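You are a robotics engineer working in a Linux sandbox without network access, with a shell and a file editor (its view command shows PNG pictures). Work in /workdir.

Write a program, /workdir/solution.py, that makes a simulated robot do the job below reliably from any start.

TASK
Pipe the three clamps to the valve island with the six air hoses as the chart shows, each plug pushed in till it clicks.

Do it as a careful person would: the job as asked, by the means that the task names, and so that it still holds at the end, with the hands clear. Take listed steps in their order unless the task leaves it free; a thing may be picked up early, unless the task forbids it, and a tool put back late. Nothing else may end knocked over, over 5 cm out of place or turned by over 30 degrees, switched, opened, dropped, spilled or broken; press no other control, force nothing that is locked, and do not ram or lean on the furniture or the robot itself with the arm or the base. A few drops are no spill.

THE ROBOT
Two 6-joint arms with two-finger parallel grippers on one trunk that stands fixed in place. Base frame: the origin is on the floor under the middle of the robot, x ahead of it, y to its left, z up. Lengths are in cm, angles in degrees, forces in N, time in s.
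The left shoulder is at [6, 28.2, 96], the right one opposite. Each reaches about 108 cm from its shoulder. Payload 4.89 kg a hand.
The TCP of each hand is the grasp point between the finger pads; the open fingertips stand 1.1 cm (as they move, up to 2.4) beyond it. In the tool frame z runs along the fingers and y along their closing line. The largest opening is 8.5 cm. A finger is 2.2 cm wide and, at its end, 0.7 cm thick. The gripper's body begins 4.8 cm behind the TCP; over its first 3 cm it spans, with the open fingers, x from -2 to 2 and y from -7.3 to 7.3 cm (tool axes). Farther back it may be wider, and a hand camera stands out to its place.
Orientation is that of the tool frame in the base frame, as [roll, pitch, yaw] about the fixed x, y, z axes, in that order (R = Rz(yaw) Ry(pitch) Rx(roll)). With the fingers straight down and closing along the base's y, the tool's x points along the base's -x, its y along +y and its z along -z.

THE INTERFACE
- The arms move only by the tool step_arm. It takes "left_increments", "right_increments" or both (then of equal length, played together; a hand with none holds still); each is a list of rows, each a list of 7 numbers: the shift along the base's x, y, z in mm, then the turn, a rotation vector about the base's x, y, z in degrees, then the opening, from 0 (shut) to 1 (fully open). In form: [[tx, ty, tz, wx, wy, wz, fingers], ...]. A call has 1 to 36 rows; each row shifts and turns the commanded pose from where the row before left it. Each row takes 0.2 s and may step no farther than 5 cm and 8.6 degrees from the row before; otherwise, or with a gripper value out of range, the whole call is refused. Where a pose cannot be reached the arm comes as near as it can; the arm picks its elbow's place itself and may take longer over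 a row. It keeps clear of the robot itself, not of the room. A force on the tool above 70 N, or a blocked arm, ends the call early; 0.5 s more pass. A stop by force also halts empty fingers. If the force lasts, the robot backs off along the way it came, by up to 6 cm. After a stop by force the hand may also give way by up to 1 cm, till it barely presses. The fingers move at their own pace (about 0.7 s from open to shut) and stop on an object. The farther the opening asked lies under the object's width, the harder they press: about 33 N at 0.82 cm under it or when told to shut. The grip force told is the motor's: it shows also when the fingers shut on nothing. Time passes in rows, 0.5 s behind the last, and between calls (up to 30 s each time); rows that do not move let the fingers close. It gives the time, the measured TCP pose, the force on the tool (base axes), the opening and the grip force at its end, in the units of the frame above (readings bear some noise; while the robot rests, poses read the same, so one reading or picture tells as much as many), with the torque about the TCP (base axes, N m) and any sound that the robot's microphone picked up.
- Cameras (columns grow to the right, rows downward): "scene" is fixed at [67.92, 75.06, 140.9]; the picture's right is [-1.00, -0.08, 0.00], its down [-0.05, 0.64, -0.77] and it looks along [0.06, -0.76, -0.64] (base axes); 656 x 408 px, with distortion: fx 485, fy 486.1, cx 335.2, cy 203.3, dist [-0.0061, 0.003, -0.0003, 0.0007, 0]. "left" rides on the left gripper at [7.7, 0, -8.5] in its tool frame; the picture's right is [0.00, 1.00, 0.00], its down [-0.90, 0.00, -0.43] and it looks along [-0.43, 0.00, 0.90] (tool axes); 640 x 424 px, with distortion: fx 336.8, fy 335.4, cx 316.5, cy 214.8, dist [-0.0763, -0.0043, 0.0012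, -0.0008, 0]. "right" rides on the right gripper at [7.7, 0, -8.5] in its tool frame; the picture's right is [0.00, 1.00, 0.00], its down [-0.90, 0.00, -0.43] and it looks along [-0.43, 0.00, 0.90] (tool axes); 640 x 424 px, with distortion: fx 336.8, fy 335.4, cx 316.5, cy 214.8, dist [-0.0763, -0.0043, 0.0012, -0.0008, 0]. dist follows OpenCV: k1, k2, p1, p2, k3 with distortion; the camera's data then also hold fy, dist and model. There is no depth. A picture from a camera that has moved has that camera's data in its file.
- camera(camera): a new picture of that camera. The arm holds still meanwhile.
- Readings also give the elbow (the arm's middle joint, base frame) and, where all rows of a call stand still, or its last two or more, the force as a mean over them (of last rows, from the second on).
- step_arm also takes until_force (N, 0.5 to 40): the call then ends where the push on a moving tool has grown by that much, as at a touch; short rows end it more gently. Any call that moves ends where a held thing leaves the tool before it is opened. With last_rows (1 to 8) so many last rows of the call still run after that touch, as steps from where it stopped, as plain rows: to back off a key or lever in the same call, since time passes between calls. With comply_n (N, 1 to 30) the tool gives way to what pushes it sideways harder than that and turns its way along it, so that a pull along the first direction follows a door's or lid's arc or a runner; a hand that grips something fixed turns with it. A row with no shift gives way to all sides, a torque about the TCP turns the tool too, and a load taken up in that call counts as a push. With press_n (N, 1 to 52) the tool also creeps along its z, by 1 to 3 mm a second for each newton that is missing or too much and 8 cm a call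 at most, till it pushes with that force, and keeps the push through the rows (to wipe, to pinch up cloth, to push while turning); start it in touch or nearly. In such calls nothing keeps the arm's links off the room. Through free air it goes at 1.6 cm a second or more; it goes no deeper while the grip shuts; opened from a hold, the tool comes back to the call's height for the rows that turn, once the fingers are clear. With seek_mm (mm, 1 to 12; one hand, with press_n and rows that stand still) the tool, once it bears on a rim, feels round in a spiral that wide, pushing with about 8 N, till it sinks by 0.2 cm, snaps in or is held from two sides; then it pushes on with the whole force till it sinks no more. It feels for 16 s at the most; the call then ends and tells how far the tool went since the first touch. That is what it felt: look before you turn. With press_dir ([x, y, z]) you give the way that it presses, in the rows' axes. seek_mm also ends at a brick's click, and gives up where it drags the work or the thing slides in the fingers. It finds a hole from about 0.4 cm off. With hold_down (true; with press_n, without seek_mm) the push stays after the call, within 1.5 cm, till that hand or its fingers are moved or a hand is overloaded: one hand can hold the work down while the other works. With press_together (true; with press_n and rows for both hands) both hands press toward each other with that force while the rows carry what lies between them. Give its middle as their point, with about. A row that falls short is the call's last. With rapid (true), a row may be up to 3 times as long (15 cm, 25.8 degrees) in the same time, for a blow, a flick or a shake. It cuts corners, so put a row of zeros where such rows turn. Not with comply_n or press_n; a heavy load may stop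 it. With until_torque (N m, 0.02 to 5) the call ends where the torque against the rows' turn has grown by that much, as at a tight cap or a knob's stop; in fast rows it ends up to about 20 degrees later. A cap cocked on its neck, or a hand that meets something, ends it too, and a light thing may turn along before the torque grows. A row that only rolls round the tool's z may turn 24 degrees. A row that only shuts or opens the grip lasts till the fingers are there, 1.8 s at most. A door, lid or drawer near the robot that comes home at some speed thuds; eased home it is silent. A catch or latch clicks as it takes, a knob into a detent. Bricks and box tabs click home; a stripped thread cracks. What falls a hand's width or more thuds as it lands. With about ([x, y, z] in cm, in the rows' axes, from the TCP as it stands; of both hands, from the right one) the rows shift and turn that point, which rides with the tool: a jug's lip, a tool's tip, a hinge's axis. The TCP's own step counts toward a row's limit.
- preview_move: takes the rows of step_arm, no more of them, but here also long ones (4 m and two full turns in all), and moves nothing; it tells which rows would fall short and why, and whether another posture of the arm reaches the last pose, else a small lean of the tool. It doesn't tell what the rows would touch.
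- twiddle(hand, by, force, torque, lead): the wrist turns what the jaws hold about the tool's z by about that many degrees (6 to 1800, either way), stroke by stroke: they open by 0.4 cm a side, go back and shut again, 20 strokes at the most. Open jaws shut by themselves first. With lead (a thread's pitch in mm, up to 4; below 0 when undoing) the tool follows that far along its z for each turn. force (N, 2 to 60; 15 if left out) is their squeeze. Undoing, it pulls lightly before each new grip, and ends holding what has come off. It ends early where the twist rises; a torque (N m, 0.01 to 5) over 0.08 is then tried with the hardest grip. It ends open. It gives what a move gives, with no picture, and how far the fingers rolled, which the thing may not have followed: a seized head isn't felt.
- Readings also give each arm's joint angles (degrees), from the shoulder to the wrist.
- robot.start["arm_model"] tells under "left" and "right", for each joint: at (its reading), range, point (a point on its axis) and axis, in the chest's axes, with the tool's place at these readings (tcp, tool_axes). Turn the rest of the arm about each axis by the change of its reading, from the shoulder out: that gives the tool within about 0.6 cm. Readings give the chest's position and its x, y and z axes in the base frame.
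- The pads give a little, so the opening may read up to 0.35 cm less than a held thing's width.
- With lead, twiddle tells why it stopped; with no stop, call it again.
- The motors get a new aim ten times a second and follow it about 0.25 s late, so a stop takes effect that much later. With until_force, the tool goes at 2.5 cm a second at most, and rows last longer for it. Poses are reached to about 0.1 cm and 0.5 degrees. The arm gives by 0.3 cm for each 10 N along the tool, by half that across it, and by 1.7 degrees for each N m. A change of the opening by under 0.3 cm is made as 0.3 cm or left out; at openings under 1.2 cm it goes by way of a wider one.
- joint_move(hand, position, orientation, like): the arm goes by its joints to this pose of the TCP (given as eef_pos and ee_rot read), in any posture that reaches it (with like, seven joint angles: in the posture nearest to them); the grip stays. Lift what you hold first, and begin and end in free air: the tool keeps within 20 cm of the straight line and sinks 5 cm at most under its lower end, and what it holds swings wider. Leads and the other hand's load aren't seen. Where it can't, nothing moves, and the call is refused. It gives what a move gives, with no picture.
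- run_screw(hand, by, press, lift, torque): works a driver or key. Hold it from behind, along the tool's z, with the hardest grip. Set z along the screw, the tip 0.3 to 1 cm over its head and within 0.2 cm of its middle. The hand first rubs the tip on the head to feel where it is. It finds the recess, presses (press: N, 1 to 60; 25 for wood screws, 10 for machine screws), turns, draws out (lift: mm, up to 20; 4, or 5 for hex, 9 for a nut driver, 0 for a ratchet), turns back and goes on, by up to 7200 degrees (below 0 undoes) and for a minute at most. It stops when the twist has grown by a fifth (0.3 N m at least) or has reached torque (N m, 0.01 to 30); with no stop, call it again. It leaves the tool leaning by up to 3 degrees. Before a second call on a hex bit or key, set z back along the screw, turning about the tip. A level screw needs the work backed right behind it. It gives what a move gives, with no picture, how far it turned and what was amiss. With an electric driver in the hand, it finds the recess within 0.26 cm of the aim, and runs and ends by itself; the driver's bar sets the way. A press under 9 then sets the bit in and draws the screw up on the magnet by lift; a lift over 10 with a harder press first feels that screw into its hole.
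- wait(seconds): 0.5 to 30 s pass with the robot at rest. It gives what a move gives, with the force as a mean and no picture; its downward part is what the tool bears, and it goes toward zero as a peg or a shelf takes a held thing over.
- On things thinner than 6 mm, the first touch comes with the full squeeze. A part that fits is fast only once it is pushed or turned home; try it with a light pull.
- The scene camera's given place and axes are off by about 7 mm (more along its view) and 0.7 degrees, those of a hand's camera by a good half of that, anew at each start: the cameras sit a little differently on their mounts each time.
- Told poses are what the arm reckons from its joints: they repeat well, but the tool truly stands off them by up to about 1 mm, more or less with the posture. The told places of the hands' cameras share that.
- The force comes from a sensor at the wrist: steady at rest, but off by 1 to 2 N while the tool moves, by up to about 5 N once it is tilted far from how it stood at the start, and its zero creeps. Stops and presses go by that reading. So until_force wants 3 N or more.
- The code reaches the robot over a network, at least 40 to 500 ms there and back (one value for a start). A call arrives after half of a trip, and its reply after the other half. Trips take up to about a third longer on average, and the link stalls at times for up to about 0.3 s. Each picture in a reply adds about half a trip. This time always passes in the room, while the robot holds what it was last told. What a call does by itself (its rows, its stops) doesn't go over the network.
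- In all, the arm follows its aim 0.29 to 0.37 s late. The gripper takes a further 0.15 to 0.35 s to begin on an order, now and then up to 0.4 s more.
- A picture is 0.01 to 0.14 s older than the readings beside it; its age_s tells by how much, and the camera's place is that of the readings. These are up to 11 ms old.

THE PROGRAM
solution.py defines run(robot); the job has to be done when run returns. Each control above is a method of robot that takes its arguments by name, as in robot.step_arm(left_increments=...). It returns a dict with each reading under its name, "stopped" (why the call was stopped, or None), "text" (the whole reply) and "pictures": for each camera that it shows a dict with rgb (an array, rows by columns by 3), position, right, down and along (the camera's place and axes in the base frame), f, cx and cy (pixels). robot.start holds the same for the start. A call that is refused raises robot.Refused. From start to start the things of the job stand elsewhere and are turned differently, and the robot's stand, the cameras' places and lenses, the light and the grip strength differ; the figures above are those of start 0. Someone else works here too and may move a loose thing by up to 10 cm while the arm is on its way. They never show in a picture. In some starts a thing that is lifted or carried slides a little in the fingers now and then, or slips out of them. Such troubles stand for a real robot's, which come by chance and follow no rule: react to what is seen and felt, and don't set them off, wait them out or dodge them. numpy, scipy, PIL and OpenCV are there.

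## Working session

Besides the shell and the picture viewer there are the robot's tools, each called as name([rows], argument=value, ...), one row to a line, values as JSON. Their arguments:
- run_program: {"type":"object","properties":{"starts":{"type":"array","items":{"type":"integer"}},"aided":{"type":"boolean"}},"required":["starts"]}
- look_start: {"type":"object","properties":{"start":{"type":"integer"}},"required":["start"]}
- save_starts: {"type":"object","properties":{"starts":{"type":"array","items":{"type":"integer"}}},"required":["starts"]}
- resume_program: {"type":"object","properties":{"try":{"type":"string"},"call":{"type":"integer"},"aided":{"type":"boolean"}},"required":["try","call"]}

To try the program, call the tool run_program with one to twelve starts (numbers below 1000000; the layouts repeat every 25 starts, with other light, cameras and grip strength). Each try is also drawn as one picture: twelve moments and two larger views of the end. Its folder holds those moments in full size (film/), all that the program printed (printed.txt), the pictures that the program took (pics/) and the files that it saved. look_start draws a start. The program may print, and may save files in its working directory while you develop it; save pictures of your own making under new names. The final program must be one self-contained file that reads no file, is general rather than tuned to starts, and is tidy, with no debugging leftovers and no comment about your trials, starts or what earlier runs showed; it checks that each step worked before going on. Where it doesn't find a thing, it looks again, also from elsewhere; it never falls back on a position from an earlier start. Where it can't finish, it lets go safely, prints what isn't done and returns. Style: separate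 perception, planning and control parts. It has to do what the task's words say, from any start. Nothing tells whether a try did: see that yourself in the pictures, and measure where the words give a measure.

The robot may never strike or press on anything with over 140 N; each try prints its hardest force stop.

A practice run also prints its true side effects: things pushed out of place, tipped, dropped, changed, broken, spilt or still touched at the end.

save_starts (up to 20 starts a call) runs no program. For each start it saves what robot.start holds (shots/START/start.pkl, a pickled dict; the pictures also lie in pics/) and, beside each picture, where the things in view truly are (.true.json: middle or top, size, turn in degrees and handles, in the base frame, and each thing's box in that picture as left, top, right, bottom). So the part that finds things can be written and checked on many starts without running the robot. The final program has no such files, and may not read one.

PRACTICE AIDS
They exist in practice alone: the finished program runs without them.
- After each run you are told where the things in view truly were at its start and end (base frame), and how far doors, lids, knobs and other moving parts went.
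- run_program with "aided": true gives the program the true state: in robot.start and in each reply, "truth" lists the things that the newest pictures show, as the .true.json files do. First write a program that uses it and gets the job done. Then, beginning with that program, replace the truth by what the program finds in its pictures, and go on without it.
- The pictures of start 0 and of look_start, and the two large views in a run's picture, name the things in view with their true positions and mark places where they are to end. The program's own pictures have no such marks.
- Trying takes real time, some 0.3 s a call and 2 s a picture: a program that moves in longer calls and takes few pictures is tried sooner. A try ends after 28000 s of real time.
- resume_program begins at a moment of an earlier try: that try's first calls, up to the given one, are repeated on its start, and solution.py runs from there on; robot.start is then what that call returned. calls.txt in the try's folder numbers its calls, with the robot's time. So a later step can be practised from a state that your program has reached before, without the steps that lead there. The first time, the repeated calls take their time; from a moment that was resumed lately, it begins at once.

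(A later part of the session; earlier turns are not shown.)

run_program(starts=[25,1,2,3,4,5,6,7,8,10,12,15], aided=true)

```text
start 25: the program ran to its end; ended at 16 s after 24 calls; force stops 0; side effects: none; picture: runs/008_start25/film.png
truly, at the start (base frame, cm): blue air hose middle [69.4, 34.3, 74.3]; blue hose plug middle [82.0, 34.6, 74.7], turned -100.0 degrees; blue hose plug middle [81.1, 29.8, 74.7], turned -100.0 degrees; red air hose middle [71.5, 19.0, 74.3]; red hose plug middle [84.1, 17.6, 74.7], turned -107.0 degrees; red hose plug middle [82.6, 13.0, 74.7], turned -107.0 degrees; red air hose middle [67.9, 9.2, 74.3]; red hose plug middle [80.2, 6.5, 74.7], turned -113.0 degrees; red hose plug middle [78.2, 2.1, 74.7], turned -113.0 degrees; blue air hose middle [66.3, -5.0, 74.3]; blue hose plug middle [78.7, -3.5, 74.7], turned -94.0 degrees; blue hose plug middle [78.4, -8.3, 74.7], turned -94.0 degrees; red air hose middle [63.5, -16.1, 74.3]; red hose plug middle [76.1, -16.9, 74.7], turned -105.0 degrees; red hose plug middle [74.8, -21.5, 74.7], turned -105.0 degrees; blue air hose middle [62.8, -31.9, 74.3]
truly, at the end (base frame, cm): blue air hose middle [69.4, 34.3, 74.3]; blue hose plug middle [82.0, 34.6, 74.7], turned -100.0 degrees; blue hose plug middle [81.1, 29.8, 74.7], turned -100.0 degrees; red air hose middle [71.5, 19.0, 74.3]; red hose plug middle [84.1, 17.6, 74.7], turned -107.0 degrees; red hose plug middle [82.6, 13.0, 74.7], turned -107.0 degrees; red air hose middle [67.9, 9.2, 74.3]; red hose plug middle [80.2, 6.5, 74.7], turned -113.0 degrees; red hose plug middle [78.2, 2.1, 74.7], turned -113.0 degrees; blue air hose middle [66.3, -5.0, 74.3]; blue hose plug middle [78.7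, -3.5, 74.7], turned -94.0 degrees; blue hose plug middle [78.4, -8.3, 74.7], turned -94.0 degrees; red air hose middle [63.5, -16.1, 74.3]; red hose plug middle [76.1, -16.9, 74.7], turned -105.0 degrees; red hose plug middle [74.8, -21.5, 74.7], turned -105.0 degrees; blue air hose middle [62.8, -31.9, 74.3]
step_arm {} real 1.3 [] None
camera {'camera': 'left'} real 1.7 ['left'] None
camera {'camera': 'right'} real 1.6 ['right'] None
step_arm {} real 1.6 [] None
camera {'camera': 'left'} real 2.4 ['left'] None
camera {'camera': 'right'} real 1.8 ['right'] None
step_arm {} real 1.2 [] None
camera {'camera': 'left'} real 1.7 ['left'] None
camera {'camera': 'right'} real 1.8 ['right'] None
step_arm {} real 2.0 [] None
camera {'camera': 'left'} real 2.3 ['left'] None
camera {'camera': 'right'} real 1.5 ['right'] None
step_arm {} real 2.2 [] None
camera {'camera': 'left'} real 1.6 ['left'] None
camera {'camera': 'right'} real 1.5 ['right'] None
step_arm {} real 1.4 [] None
camera {'camera': 'left'} real 1.7 ['left'] None
camera {'camera': 'right'} real 1.6 ['right'] None
step_arm {} real 2.2 [] None
camera {'camera': 'left'} real 2.3 ['left'] None
camera {'camera': 'right'} real 1.5 ['right'] None
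step_arm {} real 1.6 [] None
camera {'camera': 'left'} real 1.9 ['left'] None
camera {'camera': 'right'} real 1.6 ['right'] None
real 42.05857467651367

start 1: the program ran to its end; ended at 19 s after 24 calls; force stops 0; side effects: none; picture: runs/008_start1/film.png
truly, at the start (base frame, cm): blue air hose middle [69.6, 39.0, 74.3]; blue hose plug middle [81.3, 34.7, 74.7], turned -121.0 degrees; blue hose plug middle [78.8, 30.6, 74.7], turned -121.0 degrees; red air hose middle [58.3, 12.6, 74.3]; red hose plug middle [69.7, 18.0, 74.7], turned -75.0 degrees; red hose plug middle [70.9, 13.4, 74.7], turned -75.0 degrees; red air hose middle [66.9, 8.7, 74.3]; red hose plug middle [78.5, 14.4, 74.7], turned -84.0 degrees; red hose plug middle [79.0, 9.6, 74.7], turned -84.0 degrees; blue air hose middle [58.4, -1.8, 74.5]; blue hose plug middle [70.0, -0.2, 74.9], turned 104.0 degrees; blue hose plug middle [70.3, -5.5, 74.7], turned 69.0 degrees; red air hose middle [66.4, -12.2, 74.3]; red hose plug middle [78.9, -13.0, 74.7], turned -106.0 degrees; red hose plug middle [77.8, -17.7, 74.7], turned -105.0 degrees; blue air hose middle [61.3, -25.0, 74.3]
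truly, at the end (base frame, cm): blue air hose middle [69.6, 39.0, 74.3]; blue hose plug middle [81.3, 34.7, 74.7], turned -121.0 degrees; blue hose plug middle [78.8, 30.6, 74.7], turned -121.0 degrees; red air hose middle [58.3, 12.6, 74.3]; red hose plug middle [69.7, 18.0, 74.7], turned -75.0 degrees; red hose plug middle [70.9, 13.4, 74.7], turned -75.0 degrees; red air hose middle [66.9, 8.7, 74.3]; red hose plug middle [78.5, 14.4, 74.7], turned -84.0 degrees; red hose plug middle [79.0, 9.6, 74.7], turned -84.0 degrees; blue air hose middle [58.4, -1.8, 74.5]; blue hose plug middle [70.0, -0.2, 74.9], turned 104.0 degrees; blue hose plug middle [70.3, -5.5, 74.7], turned 69.0 degrees; red air hose middle [66.4, -12.2, 74.3]; red hose plug middle [78.9, -13.0, 74.7], turned -106.0 degrees; red hose plug middle [77.8, -17.7, 74.7], turned -105.0 degrees; blue air hose middle [61.3, -25.0, 74.3]
step_arm {} real 1.6 [] None
camera {'camera': 'left'} real 1.7 ['left'] None
camera {'camera': 'right'} real 1.7 ['right'] None
step_arm {} real 1.8 [] None
camera {'camera': 'left'} real 2.1 ['left'] None
camera {'camera': 'right'} real 2.2 ['right'] None
step_arm {} real 1.6 [] None
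camera {'camera': 'left'} real 2.5 ['left'] None
camera {'camera': 'right'} real 1.7 ['right'] None
step_arm {} real 1.9 [] None
camera {'camera': 'left'} real 1.8 ['left'] None
camera {'camera': 'right'} real 1.6 ['right'] None
step_arm {} real 1.9 [] None
camera {'camera': 'left'} real 1.8 ['left'] None
camera {'camera': 'right'} real 1.8 ['right'] None
step_arm {} real 2.4 [] None
camera {'camera': 'left'} real 2.0 ['left'] None
camera {'camera': 'right'} real 1.9 ['right'] None
step_arm {} real 1.9 [] None
camera {'camera': 'left'} real 1.9 ['left'] None
camera {'camera': 'right'} real 1.5 ['right'] None
step_arm {} real 1.9 [] None
camera {'camera': 'left'} real 2.3 ['left'] None
camera {'camera': 'right'} real 2.0 ['right'] None
real 45.47817134857178

start 2: the program ran to its end; ended at 16 s after 24 calls; force stops 0; side effects: none; picture: runs/008_start2/film.png
truly, at the start (base frame, cm): blue air hose middle [66.1, 26.0, 74.3]; blue hose plug middle [78.6, 27.2, 74.7], turned -95.0 degrees; blue hose plug middle [78.2, 22.5, 74.7], turned -95.0 degrees; red air hose middle [62.3, 11.6, 74.3]; red hose plug middle [74.9, 11.7, 74.7], turned -101.0 degrees; red hose plug middle [74.0, 7.0, 74.7], turned -101.0 degrees; red air hose middle [71.2, -4.8, 74.3]; red hose plug middle [81.2, 2.9, 74.7], turned -63.0 degrees; red hose plug middle [83.2, -1.4, 74.7], turned -63.0 degrees; blue air hose middle [63.7, -10.2, 74.5]; blue hose plug middle [75.9, -8.0, 74.8], turned -93.0 degrees; blue hose plug middle [76.2, -13.2, 74.7], turned -93.0 degrees; red air hose middle [69.1, -23.4, 74.3]; red hose plug middle [80.7, -18.7, 74.7], turned -79.0 degrees; red hose plug middle [81.6, -23.4, 74.7], turned -79.0 degrees; blue air hose middle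 [65.8, -38.8, 74.3]
truly, at the end (base frame, cm): blue air hose middle [66.1, 26.0, 74.3]; blue hose plug middle [78.6, 27.2, 74.7], turned -95.0 degrees; blue hose plug middle [78.2, 22.5, 74.7], turned -95.0 degrees; red air hose middle [62.3, 11.6, 74.3]; red hose plug middle [74.9, 11.7, 74.7], turned -101.0 degrees; red hose plug middle [74.0, 7.0, 74.7], turned -101.0 degrees; red air hose middle [71.2, -4.8, 74.3]; red hose plug middle [81.2, 2.9, 74.7], turned -63.0 degrees; red hose plug middle [83.2, -1.4, 74.7], turned -63.0 degrees; blue air hose middle [63.7, -10.2, 74.5]; blue hose plug middle [75.9, -8.0, 74.8], turned -93.0 degrees; blue hose plug middle [76.2, -13.2, 74.7], turned -93.0 degrees; red air hose middle [69.1, -23.4, 74.3]; red hose plug middle [80.7, -18.7, 74.7], turned -79.0 degrees; red hose plug middle [81.6, -23.4, 74.7], turned -79.0 degrees; blue air hose middle [65.8, -38.8, 74.3]
step_arm {} real 1.2 [] None
camera {'camera': 'left'} real 1.8 ['left'] None
camera {'camera': 'right'} real 1.7 ['right'] None
step_arm {} real 1.8 [] None
camera {'camera': 'left'} real 3.0 ['left'] None
camera {'camera': 'right'} real 1.6 ['right'] None
step_arm {} real 1.5 [] None
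camera {'camera': 'left'} real 2.6 ['left'] None
camera {'camera': 'right'} real 1.5 ['right'] None
step_arm {} real 1.7 [] None
camera {'camera': 'left'} real 1.8 ['left'] None
camera {'camera': 'right'} real 1.5 ['right'] None
step_arm {} real 1.6 [] None
camera {'camera': 'left'} real 1.7 ['left'] None
camera {'camera': 'right'} real 1.5 ['right'] None
step_arm {} real 1.6 [] None
camera {'camera': 'left'} real 2.2 ['left'] None
camera {'camera': 'right'} real 1.4 ['right'] None
step_arm {} real 1.4 [] None
camera {'camera': 'left'} real 1.7 ['left'] None
camera {'camera': 'right'} real 1.7 ['right'] None
step_arm {} real 1.9 [] None
camera {'camera': 'left'} real 1.5 ['left'] None
camera {'camera': 'right'} real 1.5 ['right'] None
real 41.432058572769165

start 3: the program ran to its end; ended at 22 s after 24 calls; force stops 0; side effects: none; picture: runs/008_start3/film.png
truly, at the start (base frame, cm): blue air hose middle [70.1, 30.9, 74.3]; blue hose plug middle [82.5, 28.7, 74.7], turned -111.0 degrees; blue hose plug middle [80.8, 24.2, 74.7], turned -111.0 degrees; red air hose middle [69.3, 14.4, 74.3]; red hose plug middle [81.8, 13.1, 74.7], turned -107.0 degrees; red hose plug middle [80.4, 8.5, 74.7], turned -107.0 degrees; red air hose middle [70.5, -1.2, 74.3]; red hose plug middle [81.9, 4.0, 74.7], turned -76.0 degrees; red hose plug middle [83.0, -0.7, 74.7], turned -76.0 degrees; blue air hose middle [71.4, -11.3, 74.3]; blue hose plug middle [83.7, -8.8, 74.7], turned -89.0 degrees; blue hose plug middle [83.8, -13.6, 74.7], turned -89.0 degrees; red air hose middle [67.8, -19.3, 74.3]; red hose plug middle [80.4, -19.4, 74.7], turned -102.0 degrees; red hose plug middle [79.4, -24.1, 74.7], turned -102.0 degrees; blue air hose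 middle [69.0, -38.4, 74.3]
truly, at the end (base frame, cm): blue air hose middle [70.1, 30.9, 74.3]; blue hose plug middle [82.5, 28.7, 74.7], turned -111.0 degrees; blue hose plug middle [80.8, 24.2, 74.7], turned -111.0 degrees; red air hose middle [69.3, 14.4, 74.3]; red hose plug middle [81.8, 13.1, 74.7], turned -107.0 degrees; red hose plug middle [80.4, 8.5, 74.7], turned -107.0 degrees; red air hose middle [70.5, -1.2, 74.3]; red hose plug middle [81.9, 4.0, 74.7], turned -76.0 degrees; red hose plug middle [83.0, -0.7, 74.7], turned -76.0 degrees; blue air hose middle [71.4, -11.3, 74.3]; blue hose plug middle [83.7, -8.8, 74.7], turned -89.0 degrees; blue hose plug middle [83.8, -13.6, 74.7], turned -89.0 degrees; red air hose middle [67.8, -19.3, 74.3]; red hose plug middle [80.4, -19.4, 74.7], turned -102.0 degrees; red hose plug middle [79.4, -24.1, 74.7], turned -102.0 degrees; blue air hose middle [69.0, -38.4, 74.3]
step_arm {} real 1.8 [] None
camera {'camera': 'left'} real 1.8 ['left'] None
camera {'camera': 'right'} real 2.0 ['right'] None
step_arm {} real 1.7 [] None
camera {'camera': 'left'} real 2.4 ['left'] None
camera {'camera': 'right'} real 2.3 ['right'] None
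step_arm {} real 2.2 [] None
camera {'camera': 'left'} real 2.2 ['left'] None
camera {'camera': 'right'} real 2.3 ['right'] None
step_arm {} real 2.0 [] None
camera {'camera': 'left'} real 1.9 ['left'] None
camera {'camera': 'right'} real 1.9 ['right'] None
step_arm {} real 2.1 [] None
camera {'camera': 'left'} real 1.8 ['left'] None
camera {'camera': 'right'} real 1.9 ['right'] None
step_arm {} real 1.8 [] None
camera {'camera': 'left'} real 1.8 ['left'] None
camera {'camera': 'right'} real 2.0 ['right'] None
step_arm {} real 2.2 [] None
camera {'camera': 'left'} real 1.8 ['left'] None
camera {'camera': 'right'} real 2.0 ['right'] None
step_arm {} real 2.0 [] None
camera {'camera': 'left'} real 1.9 ['left'] None
camera {'camera': 'right'} real 2.2 ['right'] None
real 47.887959241867065

start 4: the program ran to its end; ended at 18 s after 24 calls; force stops 0; side effects: none; picture: runs/008_start4/film.png
truly, at the start (base frame, cm): blue air hose middle [67.8, 35.2, 74.3]; blue hose plug middle [80.3, 36.7, 74.7], turned -94.0 degrees; blue hose plug middle [79.9, 31.9, 74.7], turned -94.0 degrees; red air hose middle [67.9, 20.8, 74.5]; red hose plug middle [80.1, 24.2, 74.7], turned -84.0 degrees; red hose plug middle [80.4, 19.0, 74.8], turned -90.0 degrees; red air hose middle [72.8, 18.1, 74.4]; red hose plug middle [84.3, 13.2, 74.7], turned -125.0 degrees; red hose plug middle [81.8, 9.1, 74.7], turned -122.0 degrees; blue air hose middle [62.4, -0.8, 74.5]; blue hose plug middle [73.3, 5.0, 74.7], turned -73.0 degrees; blue hose plug middle [74.9, 0.9, 74.8], turned -74.0 degrees; red air hose middle [65.9, -5.5, 74.4]; red hose plug middle [77.7, -10.7, 74.7], turned -121.0 degrees; red hose plug middle [74.0, -14.8, 74.8], turned -127.0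 degrees; blue air hose middle [72.4, -13.7, 74.3]
truly, at the end (base frame, cm): blue air hose middle [67.8, 35.2, 74.3]; blue hose plug middle [80.3, 36.7, 74.7], turned -94.0 degrees; blue hose plug middle [79.9, 31.9, 74.7], turned -94.0 degrees; red air hose middle [67.9, 20.8, 74.5]; red hose plug middle [80.1, 24.2, 74.7], turned -84.0 degrees; red hose plug middle [80.4, 19.0, 74.8], turned -90.0 degrees; red air hose middle [72.8, 18.1, 74.4]; red hose plug middle [84.3, 13.2, 74.7], turned -125.0 degrees; red hose plug middle [81.8, 9.1, 74.7], turned -122.0 degrees; blue air hose middle [62.4, -0.8, 74.5]; blue hose plug middle [73.3, 5.0, 74.7], turned -73.0 degrees; blue hose plug middle [74.9, 0.9, 74.8], turned -74.0 degrees; red air hose middle [65.9, -5.5, 74.4]; red hose plug middle [77.7, -10.7, 74.7], turned -121.0 degrees; red hose plug middle [74.0, -14.8, 74.8], turned -127.0 degrees; blue air hose middle [72.4, -13.7, 74.3]
step_arm {} real 1.9 [] None
camera {'camera': 'left'} real 2.0 ['left'] None
camera {'camera': 'right'} real 1.9 ['right'] None
step_arm {} real 1.6 [] None
camera {'camera': 'left'} real 3.0 ['left'] None
camera {'camera': 'right'} real 2.0 ['right'] None
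step_arm {} real 1.8 [] None
camera {'camera': 'left'} real 2.6 ['left'] None
camera {'camera': 'right'} real 2.0 ['right'] None
step_arm {} real 1.5 [] None
camera {'camera': 'left'} real 1.9 ['left'] None
camera {'camera': 'right'} real 2.0 ['right'] None
step_arm {} real 1.6 [] None
camera {'camera': 'left'} real 1.8 ['left'] None
camera {'camera': 'right'} real 1.9 ['right'] None
step_arm {} real 1.6 [] None
camera {'camera': 'left'} real 2.9 ['left'] None
camera {'camera': 'right'} real 2.1 ['right'] None
step_arm {} real 1.8 [] None
camera {'camera': 'left'} real 1.7 ['left'] None
camera {'camera': 'right'} real 1.7 ['right'] None
step_arm {} real 2.1 [] None
camera {'camera': 'left'} real 1.7 ['left'] None
camera {'camera': 'right'} real 1.5 ['right'] None
real 46.71454381942749

start 5: the program ran to its end; ended at 18 s after 24 calls; force stops 0; side effects: none; picture: runs/008_start5/film.png
truly, at the start (base frame, cm): blue air hose middle [57.4, 39.9, 74.3]; blue hose plug middle [69.1, 35.4, 74.7], turned -122.0 degrees; blue hose plug middle [66.5, 31.3, 74.7], turned -122.0 degrees; red air hose middle [58.2, 19.0, 74.3]; red hose plug middle [69.7, 24.2, 74.7], turned -77.0 degrees; red hose plug middle [70.8, 19.5, 74.7], turned -77.0 degrees; red air hose middle [61.8, 6.8, 74.3]; red hose plug middle [73.7, 10.7, 74.7], turned -83.0 degrees; red hose plug middle [74.3, 5.9, 74.7], turned -83.0 degrees; blue air hose middle [60.7, -1.1, 74.3]; blue hose plug middle [72.8, 2.3, 74.7], turned -86.0 degrees; blue hose plug middle [73.1, -2.5, 74.7], turned -86.0 degrees; red air hose middle [58.8, -11.6, 74.3]; red hose plug middle [71.4, -10.8, 74.7], turned -98.0 degrees; red hose plug middle [70.7, -15.6, 74.7], turned -98.0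 degrees; blue air hose middle [62.7, -29.8, 74.3]
truly, at the end (base frame, cm): blue air hose middle [57.4, 39.9, 74.3]; blue hose plug middle [69.1, 35.4, 74.7], turned -122.0 degrees; blue hose plug middle [66.5, 31.3, 74.7], turned -122.0 degrees; red air hose middle [58.2, 19.0, 74.3]; red hose plug middle [69.7, 24.2, 74.7], turned -77.0 degrees; red hose plug middle [70.8, 19.5, 74.7], turned -77.0 degrees; red air hose middle [61.8, 6.8, 74.3]; red hose plug middle [73.7, 10.7, 74.7], turned -83.0 degrees; red hose plug middle [74.3, 5.9, 74.7], turned -83.0 degrees; blue air hose middle [60.7, -1.1, 74.3]; blue hose plug middle [72.8, 2.3, 74.7], turned -86.0 degrees; blue hose plug middle [73.1, -2.5, 74.7], turned -86.0 degrees; red air hose middle [58.8, -11.6, 74.3]; red hose plug middle [71.4, -10.8, 74.7], turned -98.0 degrees; red hose plug middle [70.7, -15.6, 74.7], turned -98.0 degrees; blue air hose middle [62.7, -29.8, 74.3]
step_arm {} real 1.8 [] None
camera {'camera': 'left'} real 1.9 ['left'] None
camera {'camera': 'right'} real 1.8 ['right'] None
step_arm {} real 1.7 [] None
camera {'camera': 'left'} real 3.1 ['left'] None
camera {'camera': 'right'} real 2.0 ['right'] None
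step_arm {} real 1.7 [] None
camera {'camera': 'left'} real 2.7 ['left'] None
camera {'camera': 'right'} real 1.7 ['right'] None
step_arm {} real 2.2 [] None
camera {'camera': 'left'} real 1.9 ['left'] None
camera {'camera': 'right'} real 1.7 ['right'] None
step_arm {} real 2.1 [] None
camera {'camera': 'left'} real 2.6 ['left'] None
camera {'camera': 'right'} real 1.7 ['right'] None
step_arm {} real 1.6 [] None
camera {'camera': 'left'} real 1.9 ['left'] None
camera {'camera': 'right'} real 1.8 ['right'] None
step_arm {} real 1.6 [] None
camera {'camera': 'left'} real 2.0 ['left'] None
camera {'camera': 'right'} real 1.8 ['right'] None
step_arm {} real 2.0 [] None
camera {'camera': 'left'} real 2.2 ['left'] None
camera {'camera': 'right'} real 1.6 ['right'] None
real 47.11196160316467

start 6: the program ran to its end; ended at 15 s after 24 calls; force stops 0; side effects: none; picture: runs/008_start6/film.png
truly, at the start (base frame, cm): blue air hose middle [66.5, 18.9, 74.7]; blue hose plug middle [76.9, 25.6, 74.7], turned 126.0 degrees; blue hose plug middle [78.2, 20.7, 74.8], turned 93.0 degrees; red air hose middle [64.9, 19.8, 74.3]; red hose plug middle [77.3, 14.9, 74.7], turned -119.0 degrees; red hose plug middle [73.2, 11.4, 74.7], turned -118.0 degrees; red air hose middle [63.1, -0.3, 74.3]; red hose plug middle [75.6, 0.7, 74.7], turned -96.0 degrees; red hose plug middle [75.1, -4.1, 74.7], turned -96.0 degrees; blue air hose middle [56.8, -16.1, 74.3]; blue hose plug middle [68.7, -12.0, 74.7], turned -82.0 degrees; blue hose plug middle [69.4, -16.7, 74.7], turned -82.0 degrees; red air hose middle [63.4, -26.5, 74.3]; red hose plug middle [75.9, -25.5, 74.7], turned -97.0 degrees; red hose plug middle [75.4, -30.3, 74.7], turned -97.0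 degrees; blue air hose middle [55.3, -40.3, 74.3]
truly, at the end (base frame, cm): blue air hose middle [66.5, 18.9, 74.7]; blue hose plug middle [76.9, 25.6, 74.7], turned 126.0 degrees; blue hose plug middle [78.2, 20.7, 74.8], turned 93.0 degrees; red air hose middle [64.9, 19.8, 74.3]; red hose plug middle [77.3, 14.9, 74.7], turned -119.0 degrees; red hose plug middle [73.2, 11.4, 74.7], turned -118.0 degrees; red air hose middle [63.1, -0.3, 74.3]; red hose plug middle [75.6, 0.7, 74.7], turned -96.0 degrees; red hose plug middle [75.1, -4.1, 74.7], turned -96.0 degrees; blue air hose middle [56.8, -16.1, 74.3]; blue hose plug middle [68.7, -12.0, 74.7], turned -82.0 degrees; blue hose plug middle [69.4, -16.7, 74.7], turned -82.0 degrees; red air hose middle [63.4, -26.5, 74.3]; red hose plug middle [75.9, -25.5, 74.7], turned -97.0 degrees; red hose plug middle [75.4, -30.3, 74.7], turned -97.0 degrees; blue air hose middle [55.3, -40.3, 74.3]
step_arm {} real 1.7 [] None
camera {'camera': 'left'} real 1.8 ['left'] None
camera {'camera': 'right'} real 1.7 ['right'] None
step_arm {} real 1.2 [] None
camera {'camera': 'left'} real 2.0 ['left'] None
camera {'camera': 'right'} real 1.7 ['right'] None
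step_arm {} real 1.5 [] None
camera {'camera': 'left'} real 2.0 ['left'] None
camera {'camera': 'right'} real 1.5 ['right'] None
step_arm {} real 2.1 [] None
camera {'camera': 'left'} real 1.7 ['left'] None
camera {'camera': 'right'} real 1.8 ['right'] None
step_arm {} real 1.5 [] None
camera {'camera': 'left'} real 1.6 ['left'] None
camera {'camera': 'right'} real 1.7 ['right'] None
step_arm {} real 1.5 [] None
camera {'camera': 'left'} real 2.5 ['left'] None
camera {'camera': 'right'} real 1.7 ['right'] None
step_arm {} real 1.8 [] None
camera {'camera': 'left'} real 1.5 ['left'] None
camera {'camera': 'right'} real 1.5 ['right'] None
step_arm {} real 1.8 [] None
camera {'camera': 'left'} real 1.6 ['left'] None
camera {'camera': 'right'} real 1.4 ['right'] None
real 40.80470252037048

start 7: the program ran to its end; ended at 24 s after 24 calls; force stops 0; side effects: none; picture: runs/008_start7/film.png
truly, at the start (base frame, cm): blue air hose middle [64.3, 43.7, 74.3]; blue hose plug middle [76.7, 41.8, 74.7], turned -110.0 degrees; blue hose plug middle [75.1, 37.3, 74.7], turned -110.0 degrees; red air hose middle [62.1, 25.9, 74.3]; red hose plug middle [74.3, 29.1, 74.7], turned -87.0 degrees; red hose plug middle [74.6, 24.3, 74.7], turned -87.0 degrees; red air hose middle [58.6, 14.1, 74.3]; red hose plug middle [71.1, 15.6, 74.7], turned -94.0 degrees; red hose plug middle [70.8, 10.9, 74.7], turned -94.0 degrees; blue air hose middle [66.7, 4.0, 74.3]; blue hose plug middle [78.3, 8.8, 74.7], turned -79.0 degrees; blue hose plug middle [79.3, 4.0, 74.7], turned -79.0 degrees; red air hose middle [61.7, -4.7, 74.3]; red hose plug middle [74.2, -3.5, 74.7], turned -96.0 degrees; red hose plug middle [73.7, -8.3, 74.7], turned -96.0 degrees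; blue air hose middle [50.2, -15.2, 74.1]
truly, at the end (base frame, cm): blue air hose middle [64.3, 43.7, 74.3]; blue hose plug middle [76.7, 41.8, 74.7], turned -110.0 degrees; blue hose plug middle [75.1, 37.3, 74.7], turned -110.0 degrees; red air hose middle [62.1, 25.9, 74.3]; red hose plug middle [74.3, 29.1, 74.7], turned -87.0 degrees; red hose plug middle [74.6, 24.3, 74.7], turned -87.0 degrees; red air hose middle [58.6, 14.1, 74.3]; red hose plug middle [71.1, 15.6, 74.7], turned -94.0 degrees; red hose plug middle [70.8, 10.9, 74.7], turned -94.0 degrees; blue air hose middle [66.7, 4.0, 74.3]; blue hose plug middle [78.3, 8.8, 74.7], turned -79.0 degrees; blue hose plug middle [79.3, 4.0, 74.7], turned -79.0 degrees; red air hose middle [61.7, -4.7, 74.3]; red hose plug middle [74.2, -3.5, 74.7], turned -96.0 degrees; red hose plug middle [73.7, -8.3, 74.7], turned -96.0 degrees; blue air hose middle [50.2, -15.2, 74.1]
step_arm {} real 1.9 [] None
camera {'camera': 'left'} real 2.0 ['left'] None
camera {'camera': 'right'} real 2.1 ['right'] None
step_arm {} real 2.0 [] None
camera {'camera': 'left'} real 2.9 ['left'] None
camera {'camera': 'right'} real 2.3 ['right'] None
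step_arm {} real 2.3 [] None
camera {'camera': 'left'} real 1.9 ['left'] None
camera {'camera': 'right'} real 2.0 ['right'] None
step_arm {} real 1.9 [] None
camera {'camera': 'left'} real 2.1 ['left'] None
camera {'camera': 'right'} real 2.1 ['right'] None
step_arm {} real 1.8 [] None
camera {'camera': 'left'} real 2.2 ['left'] None
camera {'camera': 'right'} real 2.0 ['right'] None
step_arm {} real 1.7 [] None
camera {'camera': 'left'} real 2.6 ['left'] None
camera {'camera': 'right'} real 2.0 ['right'] None
step_arm {} real 1.7 [] None
camera {'camera': 'left'} real 2.0 ['left'] None
camera {'camera': 'right'} real 1.7 ['right'] None
step_arm {} real 2.1 [] None
camera {'camera': 'left'} real 2.7 ['left'] None
camera {'camera': 'right'} real 1.8 ['right'] None
real 49.73746585845947

start 8: the program ran to its end; ended at 16 s after 24 calls; force stops 0; side effects: none; picture: runs/008_start8/film.png
truly, at the start (base frame, cm): blue air hose middle [67.9, 23.5, 74.3]; blue hose plug middle [80.5, 23.6, 74.7], turned -100.0 degrees; blue hose plug middle [79.6, 18.9, 74.7], turned -100.0 degrees; red air hose middle [60.9, 5.2, 74.3]; red hose plug middle [73.4, 6.7, 74.7], turned -94.0 degrees; red hose plug middle [73.0, 2.0, 74.7], turned -94.0 degrees; red air hose middle [64.6, -8.5, 74.5]; red hose plug middle [76.0, -3.7, 74.7], turned -77.0 degrees; red hose plug middle [77.2, -8.1, 74.7], turned -79.0 degrees; blue air hose middle [63.4, -14.5, 74.5]; blue hose plug middle [76.0, -15.7, 74.7], turned 88.0 degrees; blue hose plug middle [73.5, -19.4, 74.9], turned 54.0 degrees; red air hose middle [59.5, -26.5, 74.3]; red hose plug middle [71.6, -22.6, 74.7], turned -83.0 degrees; red hose plug middle [71.9, -27.4, 74.7], turned -81.0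 degrees; blue air hose middle [50.5, -31.9, 74.3]
truly, at the end (base frame, cm): blue air hose middle [67.9, 23.5, 74.3]; blue hose plug middle [80.5, 23.6, 74.7], turned -100.0 degrees; blue hose plug middle [79.6, 18.9, 74.7], turned -100.0 degrees; red air hose middle [60.9, 5.2, 74.3]; red hose plug middle [73.4, 6.7, 74.7], turned -94.0 degrees; red hose plug middle [73.0, 2.0, 74.7], turned -94.0 degrees; red air hose middle [64.6, -8.5, 74.5]; red hose plug middle [76.0, -3.7, 74.7], turned -77.0 degrees; red hose plug middle [77.2, -8.1, 74.7], turned -79.0 degrees; blue air hose middle [63.4, -14.5, 74.5]; blue hose plug middle [76.0, -15.7, 74.7], turned 88.0 degrees; blue hose plug middle [73.5, -19.4, 74.9], turned 54.0 degrees; red air hose middle [59.5, -26.5, 74.3]; red hose plug middle [71.6, -22.6, 74.7], turned -83.0 degrees; red hose plug middle [71.9, -27.4, 74.7], turned -81.0 degrees; blue air hose middle [50.5, -31.9, 74.3]
step_arm {} real 1.7 [] None
camera {'camera': 'left'} real 1.7 ['left'] None
camera {'camera': 'right'} real 1.5 ['right'] None
step_arm {} real 1.8 [] None
camera {'camera': 'left'} real 2.4 ['left'] None
camera {'camera': 'right'} real 1.8 ['right'] None
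step_arm {} real 1.5 [] None
camera {'camera': 'left'} real 2.6 ['left'] None
camera {'camera': 'right'} real 1.7 ['right'] None
step_arm {} real 1.6 [] None
camera {'camera': 'left'} real 1.9 ['left'] None
camera {'camera': 'right'} real 1.6 ['right'] None
step_arm {} real 1.8 [] None
camera {'camera': 'left'} real 1.9 ['left'] None
camera {'camera': 'right'} real 1.9 ['right'] None
step_arm {} real 1.6 [] None
camera {'camera': 'left'} real 2.3 ['left'] None
camera {'camera': 'right'} real 1.8 ['right'] None
step_arm {} real 1.6 [] None
camera {'camera': 'left'} real 1.6 ['left'] None
camera {'camera': 'right'} real 1.7 ['right'] None
step_arm {} real 2.2 [] None
camera {'camera': 'left'} real 1.4 ['left'] None
camera {'camera': 'right'} real 1.5 ['right'] None
real 43.06775999069214

start 10: the program ran to its end; ended at 15 s after 24 calls; force stops 0; side effects: none; picture: runs/008_start10/film.png
truly, at the start (base frame, cm): blue air hose middle [54.4, 31.1, 74.3]; blue hose plug middle [65.4, 37.2, 74.7], turned -72.0 degrees; blue hose plug middle [66.9, 32.6, 74.7], turned -72.0 degrees; red air hose middle [54.3, 23.8, 74.6]; red hose plug middle [66.6, 25.3, 74.7], turned -91.0 degrees; red hose plug middle [66.5, 23.6, 74.7], turned -83.0 degrees; red air hose middle [53.1, 17.6, 74.5]; red hose plug middle [65.2, 18.0, 74.7], turned -101.0 degrees; red hose plug middle [65.4, 13.5, 74.7], turned -97.0 degrees; blue air hose middle [60.1, 12.2, 74.4]; blue hose plug middle [71.8, 14.5, 74.7], turned -93.0 degrees; blue hose plug middle [72.9, 9.0, 74.7], turned -95.0 degrees; red air hose middle [58.7, 0.5, 74.3]; red hose plug middle [71.1, 2.9, 74.7], turned -90.0 degrees; red hose plug middle [71.1, -1.9, 74.7], turned -90.0 degrees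; blue air hose middle [51.0, -13.2, 74.3]
truly, at the end (base frame, cm): blue air hose middle [54.4, 31.1, 74.3]; blue hose plug middle [65.4, 37.2, 74.7], turned -72.0 degrees; blue hose plug middle [66.9, 32.6, 74.7], turned -72.0 degrees; red air hose middle [54.3, 23.8, 74.6]; red hose plug middle [66.6, 25.3, 74.7], turned -91.0 degrees; red hose plug middle [66.5, 23.6, 74.7], turned -83.0 degrees; red air hose middle [53.1, 17.6, 74.5]; red hose plug middle [65.2, 18.0, 74.7], turned -101.0 degrees; red hose plug middle [65.4, 13.5, 74.7], turned -97.0 degrees; blue air hose middle [60.1, 12.2, 74.4]; blue hose plug middle [71.8, 14.5, 74.7], turned -93.0 degrees; blue hose plug middle [72.9, 9.0, 74.7], turned -95.0 degrees; red air hose middle [58.7, 0.5, 74.3]; red hose plug middle [71.1, 2.9, 74.7], turned -90.0 degrees; red hose plug middle [71.1, -1.9, 74.7], turned -90.0 degrees; blue air hose middle [51.0, -13.2, 74.3]
step_arm {} real 1.7 [] None
camera {'camera': 'left'} real 1.7 ['left'] None
camera {'camera': 'right'} real 1.4 ['right'] None
step_arm {} real 1.5 [] None
camera {'camera': 'left'} real 2.1 ['left'] None
camera {'camera': 'right'} real 2.1 ['right'] None
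step_arm {} real 1.3 [] None
camera {'camera': 'left'} real 2.4 ['left'] None
camera {'camera': 'right'} real 1.6 ['right'] None
step_arm {} real 1.4 [] None
camera {'camera': 'left'} real 1.8 ['left'] None
camera {'camera': 'right'} real 1.8 ['right'] None
step_arm {} real 1.5 [] None
camera {'camera': 'left'} real 1.6 ['left'] None
camera {'camera': 'right'} real 1.3 ['right'] None
step_arm {} real 1.5 [] None
camera {'camera': 'left'} real 2.3 ['left'] None
camera {'camera': 'right'} real 1.4 ['right'] None
step_arm {} real 1.6 [] None
camera {'camera': 'left'} real 1.5 ['left'] None
camera {'camera': 'right'} real 1.7 ['right'] None
step_arm {} real 1.9 [] None
camera {'camera': 'left'} real 1.8 ['left'] None
camera {'camera': 'right'} real 1.3 ['right'] None
real 40.20496702194214

start 12: the program ran to its end; ended at 15 s after 24 calls; force stops 0; side effects: none; picture: runs/008_start12/film.png
truly, at the start (base frame, cm): blue air hose middle [79.9, 28.2, 74.3]; blue hose plug middle [91.4, 33.4, 74.7], turned -77.0 degrees; blue hose plug middle [92.4, 28.7, 74.7], turned -77.0 degrees; red air hose middle [64.6, 12.3, 74.3]; red hose plug middle [77.1, 13.9, 74.7], turned -94.0 degrees; red hose plug middle [76.7, 9.1, 74.7], turned -94.0 degrees; red air hose middle [65.7, 2.3, 74.3]; red hose plug middle [78.2, 3.8, 74.7], turned -95.0 degrees; red hose plug middle [77.8, -1.0, 74.7], turned -95.0 degrees; blue air hose middle [70.0, -9.2, 74.3]; blue hose plug middle [82.5, -7.6, 74.7], turned -94.0 degrees; blue hose plug middle [82.2, -12.4, 74.7], turned -94.0 degrees; red air hose middle [60.6, -15.9, 74.3]; red hose plug middle [73.1, -16.7, 74.7], turned -105.0 degrees; red hose plug middle [71.9, -21.4, 74.7], turned -105.0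 degrees; blue air hose middle [65.4, -35.2, 74.3]
truly, at the end (base frame, cm): blue air hose middle [79.9, 28.2, 74.3]; blue hose plug middle [91.4, 33.4, 74.7], turned -77.0 degrees; blue hose plug middle [92.4, 28.7, 74.7], turned -77.0 degrees; red air hose middle [64.6, 12.3, 74.3]; red hose plug middle [77.1, 13.9, 74.7], turned -94.0 degrees; red hose plug middle [76.7, 9.1, 74.7], turned -94.0 degrees; red air hose middle [65.7, 2.3, 74.3]; red hose plug middle [78.2, 3.8, 74.7], turned -95.0 degrees; red hose plug middle [77.8, -1.0, 74.7], turned -95.0 degrees; blue air hose middle [70.0, -9.2, 74.3]; blue hose plug middle [82.5, -7.6, 74.7], turned -94.0 degrees; blue hose plug middle [82.2, -12.4, 74.7], turned -94.0 degrees; red air hose middle [60.6, -15.9, 74.3]; red hose plug middle [73.1, -16.7, 74.7], turned -105.0 degrees; red hose plug middle [71.9, -21.4, 74.7], turned -105.0 degrees; blue air hose middle [65.4, -35.2, 74.3]
step_arm {} real 1.7 [] None
camera {'camera': 'left'} real 1.9 ['left'] None
camera {'camera': 'right'} real 1.6 ['right'] None
step_arm {} real 1.6 [] None
camera {'camera': 'left'} real 2.6 ['left'] None
camera {'camera': 'right'} real 1.6 ['right'] None
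step_arm {} real 1.3 [] None
camera {'camera': 'left'} real 2.4 ['left'] None
camera {'camera': 'right'} real 1.6 ['right'] None
step_arm {} real 1.6 [] None
camera {'camera': 'left'} real 1.8 ['left'] None
camera {'camera': 'right'} real 1.7 ['right'] None
step_arm {} real 1.7 [] None
camera {'camera': 'left'} real 1.6 ['left'] None
camera {'camera': 'right'} real 1.8 ['right'] None
step_arm {} real 1.6 [] None
camera {'camera': 'left'} real 2.3 ['left'] None
camera {'camera': 'right'} real 1.4 ['right'] None
step_arm {} real 1.7 [] None
camera {'camera': 'left'} real 1.8 ['left'] None
camera {'camera': 'right'} real 1.8 ['right'] None
step_arm {} real 1.7 [] None
camera {'camera': 'left'} real 1.6 ['left'] None
camera {'camera': 'right'} real 1.4 ['right'] None
real 42.05283570289612

start 15: the program ran to its end; ended at 19 s after 24 calls; force stops 0; side effects: none; picture: runs/008_start15/film.png
truly, at the start (base frame, cm): blue air hose middle [50.4, 10.5, 74.3]; blue hose plug middle [63.0, 11.5, 74.7], turned -96.0 degrees; blue hose plug middle [62.4, 6.8, 74.7], turned -96.0 degrees; red air hose middle [57.8, 8.3, 74.6]; red hose plug middle [69.5, 12.1, 74.7], turned -86.0 degrees; red hose plug middle [69.9, 7.3, 74.7], turned -86.0 degrees; red air hose middle [56.3, -1.7, 74.3]; red hose plug middle [68.7, 0.3, 74.7], turned -92.0 degrees; red hose plug middle [68.6, -4.5, 74.7], turned -92.0 degrees; blue air hose middle [62.7, -13.3, 74.3]; blue hose plug middle [74.7, -9.6, 74.7], turned -84.0 degrees; blue hose plug middle [75.2, -14.4, 74.7], turned -84.0 degrees; red air hose middle [58.1, -23.7, 74.5]; red hose plug middle [68.7, -16.7, 74.7], turned -66.0 degrees; red hose plug middle [70.6, -21.8, 74.8], turned -72.0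 degrees; blue air hose middle [65.8, -29.6, 74.3]
truly, at the end (base frame, cm): blue hose plug middle [63.0, 11.5, 74.7], turned -96.0 degrees; red air hose middle [57.8, 8.3, 74.6]; red hose plug middle [69.5, 12.1, 74.7], turned -86.0 degrees; red hose plug middle [69.9, 7.3, 74.7], turned -86.0 degrees; red air hose middle [56.3, -1.7, 74.3]; red hose plug middle [68.7, 0.3, 74.7], turned -92.0 degrees; red hose plug middle [68.6, -4.5, 74.7], turned -92.0 degrees; blue air hose middle [62.7, -13.3, 74.3]; blue hose plug middle [74.7, -9.6, 74.7], turned -84.0 degrees; blue hose plug middle [75.2, -14.4, 74.7], turned -84.0 degrees; red air hose middle [58.1, -23.7, 74.5]; red hose plug middle [68.7, -16.7, 74.7], turned -66.0 degrees; red hose plug middle [70.6, -21.8, 74.8], turned -72.0 degrees; blue air hose middle [65.8, -29.6, 74.3]; blue hose plug middle [77.1, -35.0, 74.7], turned -126.0 degrees; blue hose plug middle [74.3, -39.0, 74.7], turned -128.0 degrees
step_arm {} real 1.7 [] None
camera {'camera': 'left'} real 1.8 ['left'] None
camera {'camera': 'right'} real 1.8 ['right'] None
step_arm {} real 1.8 [] None
camera {'camera': 'left'} real 2.9 ['left'] None
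camera {'camera': 'right'} real 2.1 ['right'] None
step_arm {} real 1.4 [] None
camera {'camera': 'left'} real 2.6 ['left'] None
camera {'camera': 'right'} real 1.8 ['right'] None
step_arm {} real 1.7 [] None
camera {'camera': 'left'} real 1.7 ['left'] None
camera {'camera': 'right'} real 1.8 ['right'] None
step_arm {} real 1.7 [] None
camera {'camera': 'left'} real 1.7 ['left'] None
camera {'camera': 'right'} real 2.2 ['right'] None
step_arm {} real 1.6 [] None
camera {'camera': 'left'} real 1.7 ['left'] None
camera {'camera': 'right'} real 1.7 ['right'] None
step_arm {} real 1.9 [] None
camera {'camera': 'left'} real 1.8 ['left'] None
camera {'camera': 'right'} real 1.8 ['right'] None
step_arm {} real 2.7 [] None
camera {'camera': 'left'} real 1.7 ['left'] None
camera {'camera': 'right'} real 1.7 ['right'] None
real 45.40376091003418
```

```bash
cd /workdir; ls runs; tail -qn1 runs/0[01]*/printed.txt | grep "^real"
```

```text
003_start0
004_start0
005_start0
006_start0
007_start0
008_start1
008_start10
008_start12
008_start15
008_start2
008_start25
008_start3
008_start4
008_start5
008_start6
008_start7
008_start8
real 45.47817134857178
real 40.20496702194214
real 42.05283570289612
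real 45.40376091003418
real 41.432058572769165
real 42.05857467651367
real 47.887959241867065
real 46.71454381942749
real 47.11196160316467
real 40.80470252037048
real 49.73746585845947
real 43.06775999069214
```

```bash
cd /workdir; python3 - <<'EOF'
import cv2,numpy as np,glob
def row(s,ks):
    fs=sorted(glob.glob(f'runs/008_start{s}/pics/*.png'))[3:]
    return np.hstack([cv2.resize(cv2.imread(fs[k])[::-1,::-1],(480,318),interpolation=cv2.INTER_AREA) for k in ks])
cv2.imwrite('v/a.png',np.vstack([row(25,[0,1,2,3]),row(25,[4,5,10,11]),row(10,[0,1,4,5]),row(12,[0,1,8,9]),row(4,[0,1,12,13]),row(6,[0,1,14,15])]))
EOF
```

```text
(no output)
```

View /workdir/v/a.png

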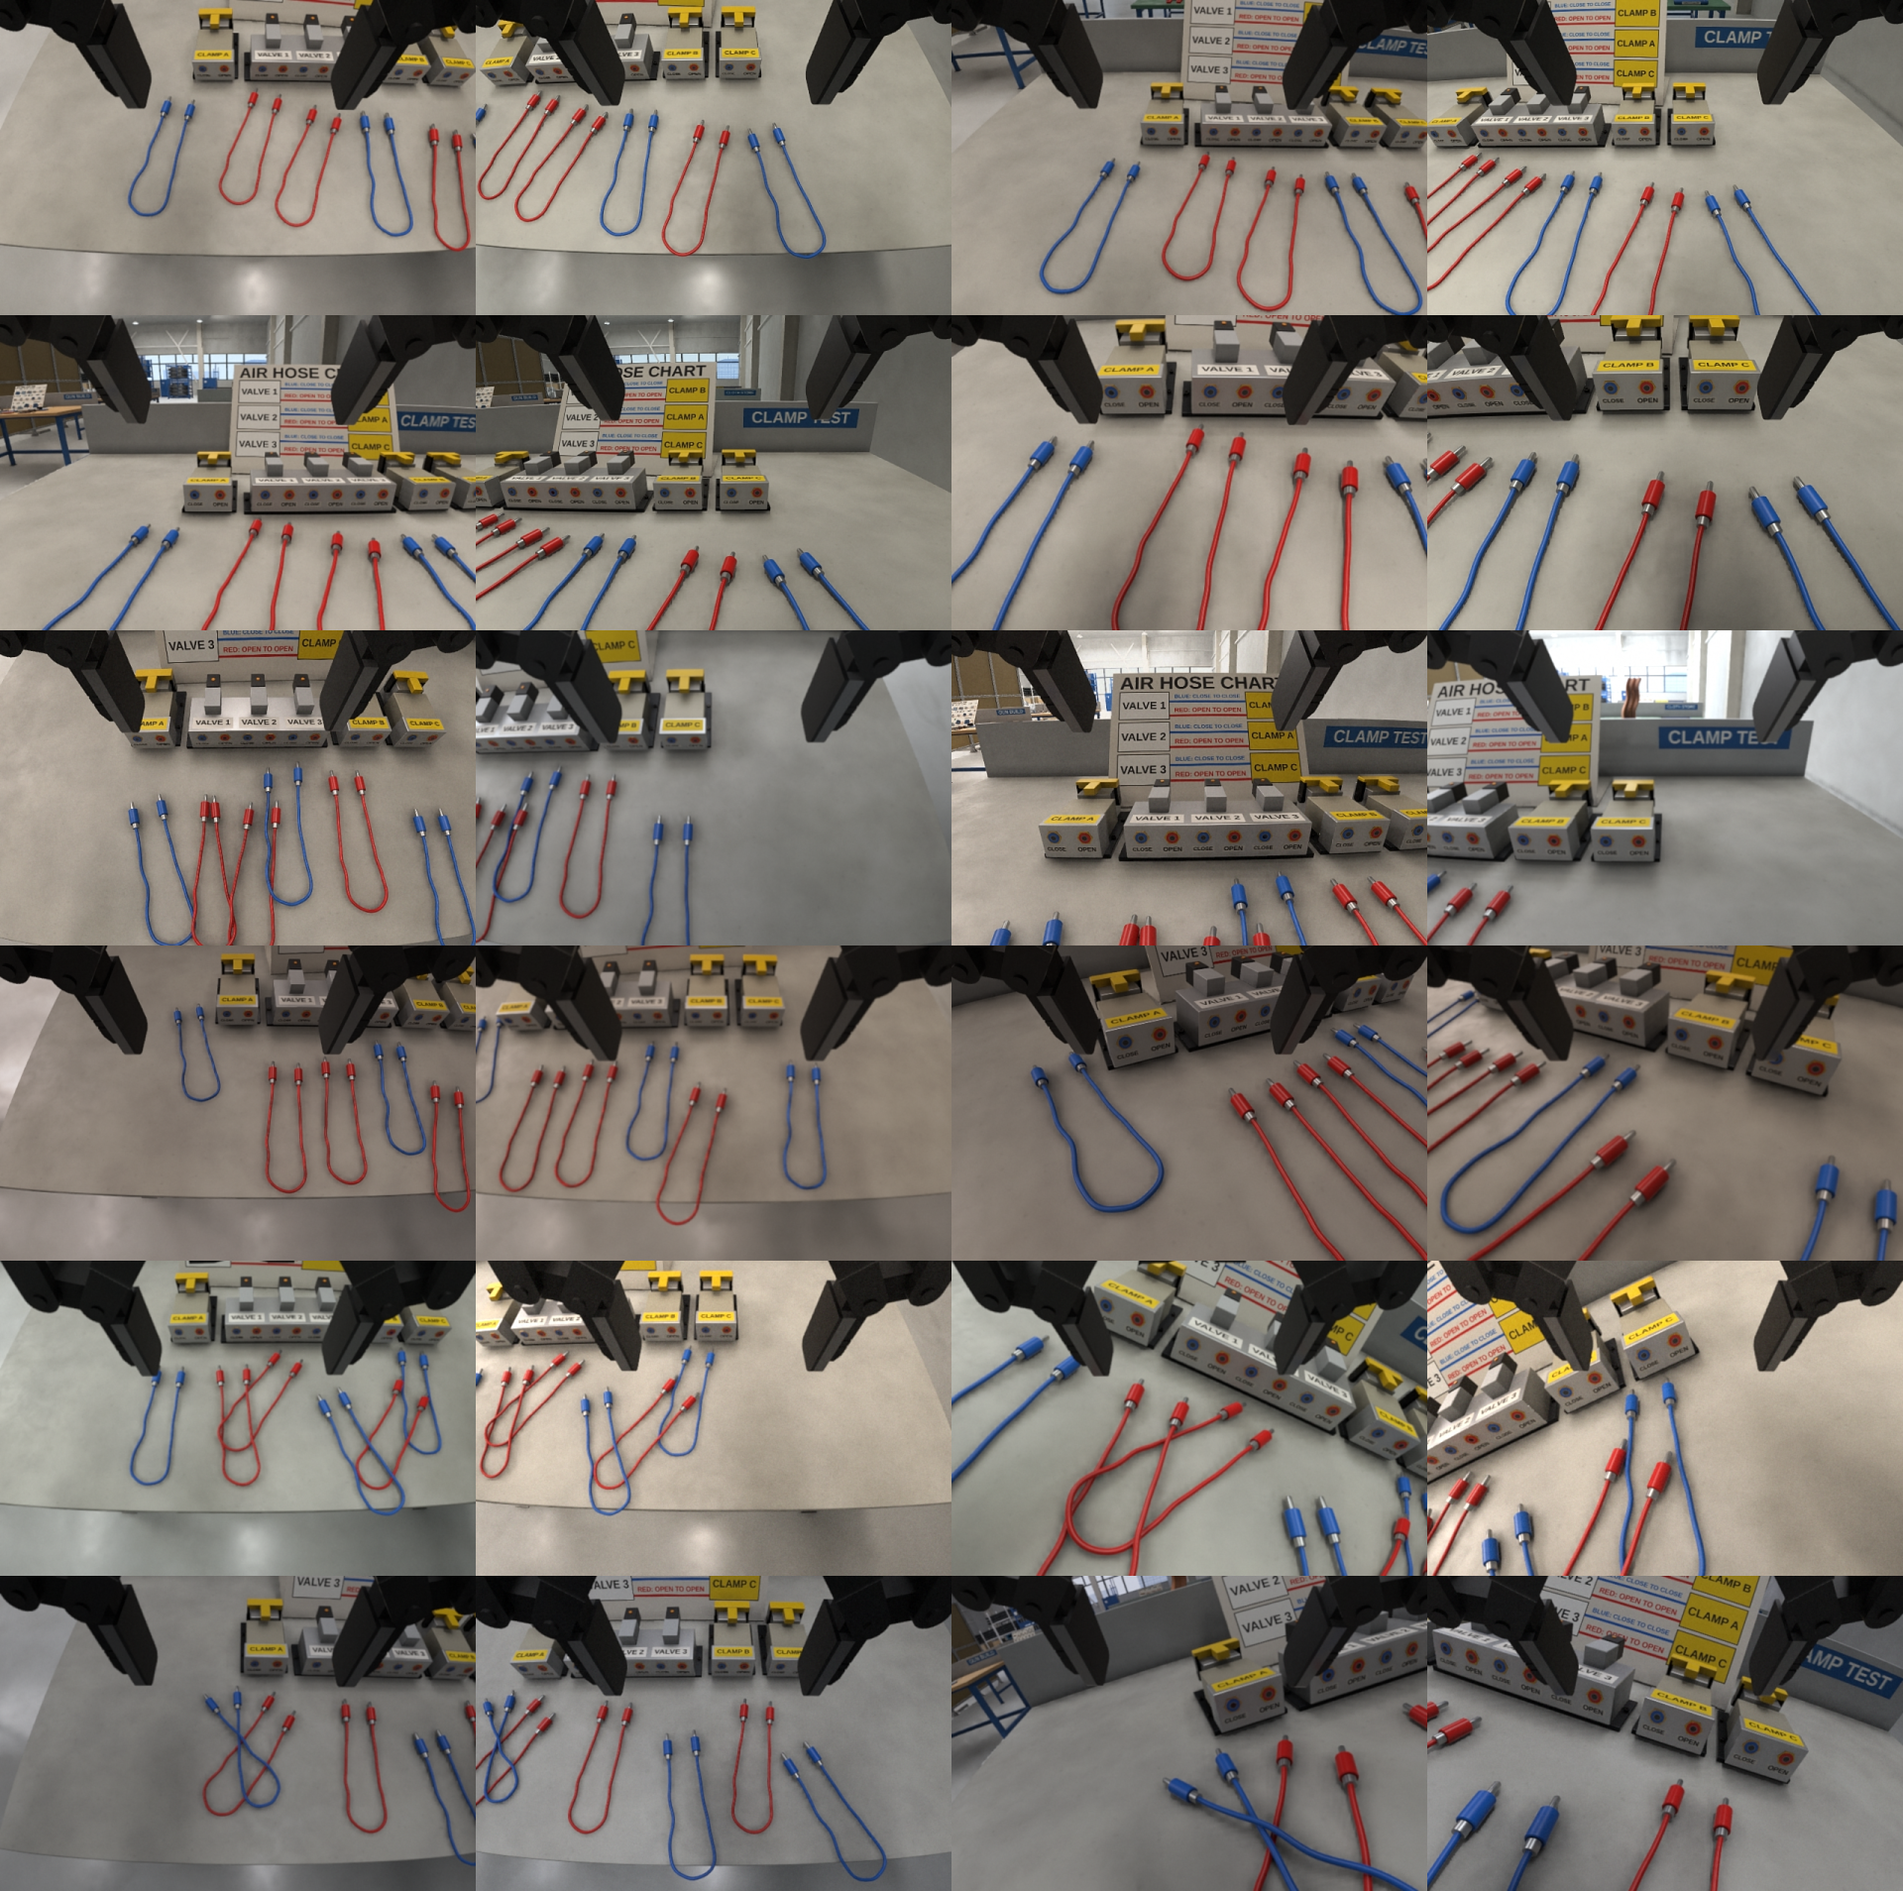

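```bash
cd /workdir; df -h . | tail -1; cat > dev/col.py <<'EOF'
import cv2,numpy as np,glob
def tints(rgb):
    f=cv2.GaussianBlur(rgb.astype(np.float32),(0,0),0.6)
    s=f[:260:4,::4].reshape(-1,3); white=np.median(s,0)
    f=f/white
    r,g,b=cv2.split(f)
    red=(r-np.maximum(g,b))/(r+0.15); blue=(b-r)/(b+0.15)
    yellow=(np.minimum(r,g)-b)/(g+0.15)
    return red,blue,yellow,f.mean(2)
rows=[]
for s,k in ((10,3),(12,3),(4,9),(6,14)):
    fs=sorted(glob.glob(f'runs/008_start{s}/pics/*.png'))[3:]
    im=cv2.imread(fs[k]); r,b,y,l=tints(im[...,::-1])
    q=lambda a:cv2.applyColorMap(np.clip(a*255,0,255).astype(np.uint8),cv2.COLORMAP_TURBO)
    rows.append(np.hstack([x[::-1,::-1] for x in (im,q(r),q(b))]))
cv2.imwrite('v/a.png',np.vstack(rows))
EOF
python3 dev/col.py
```

```text
/dev/vda        252G  1.8G   80G   3% /
```

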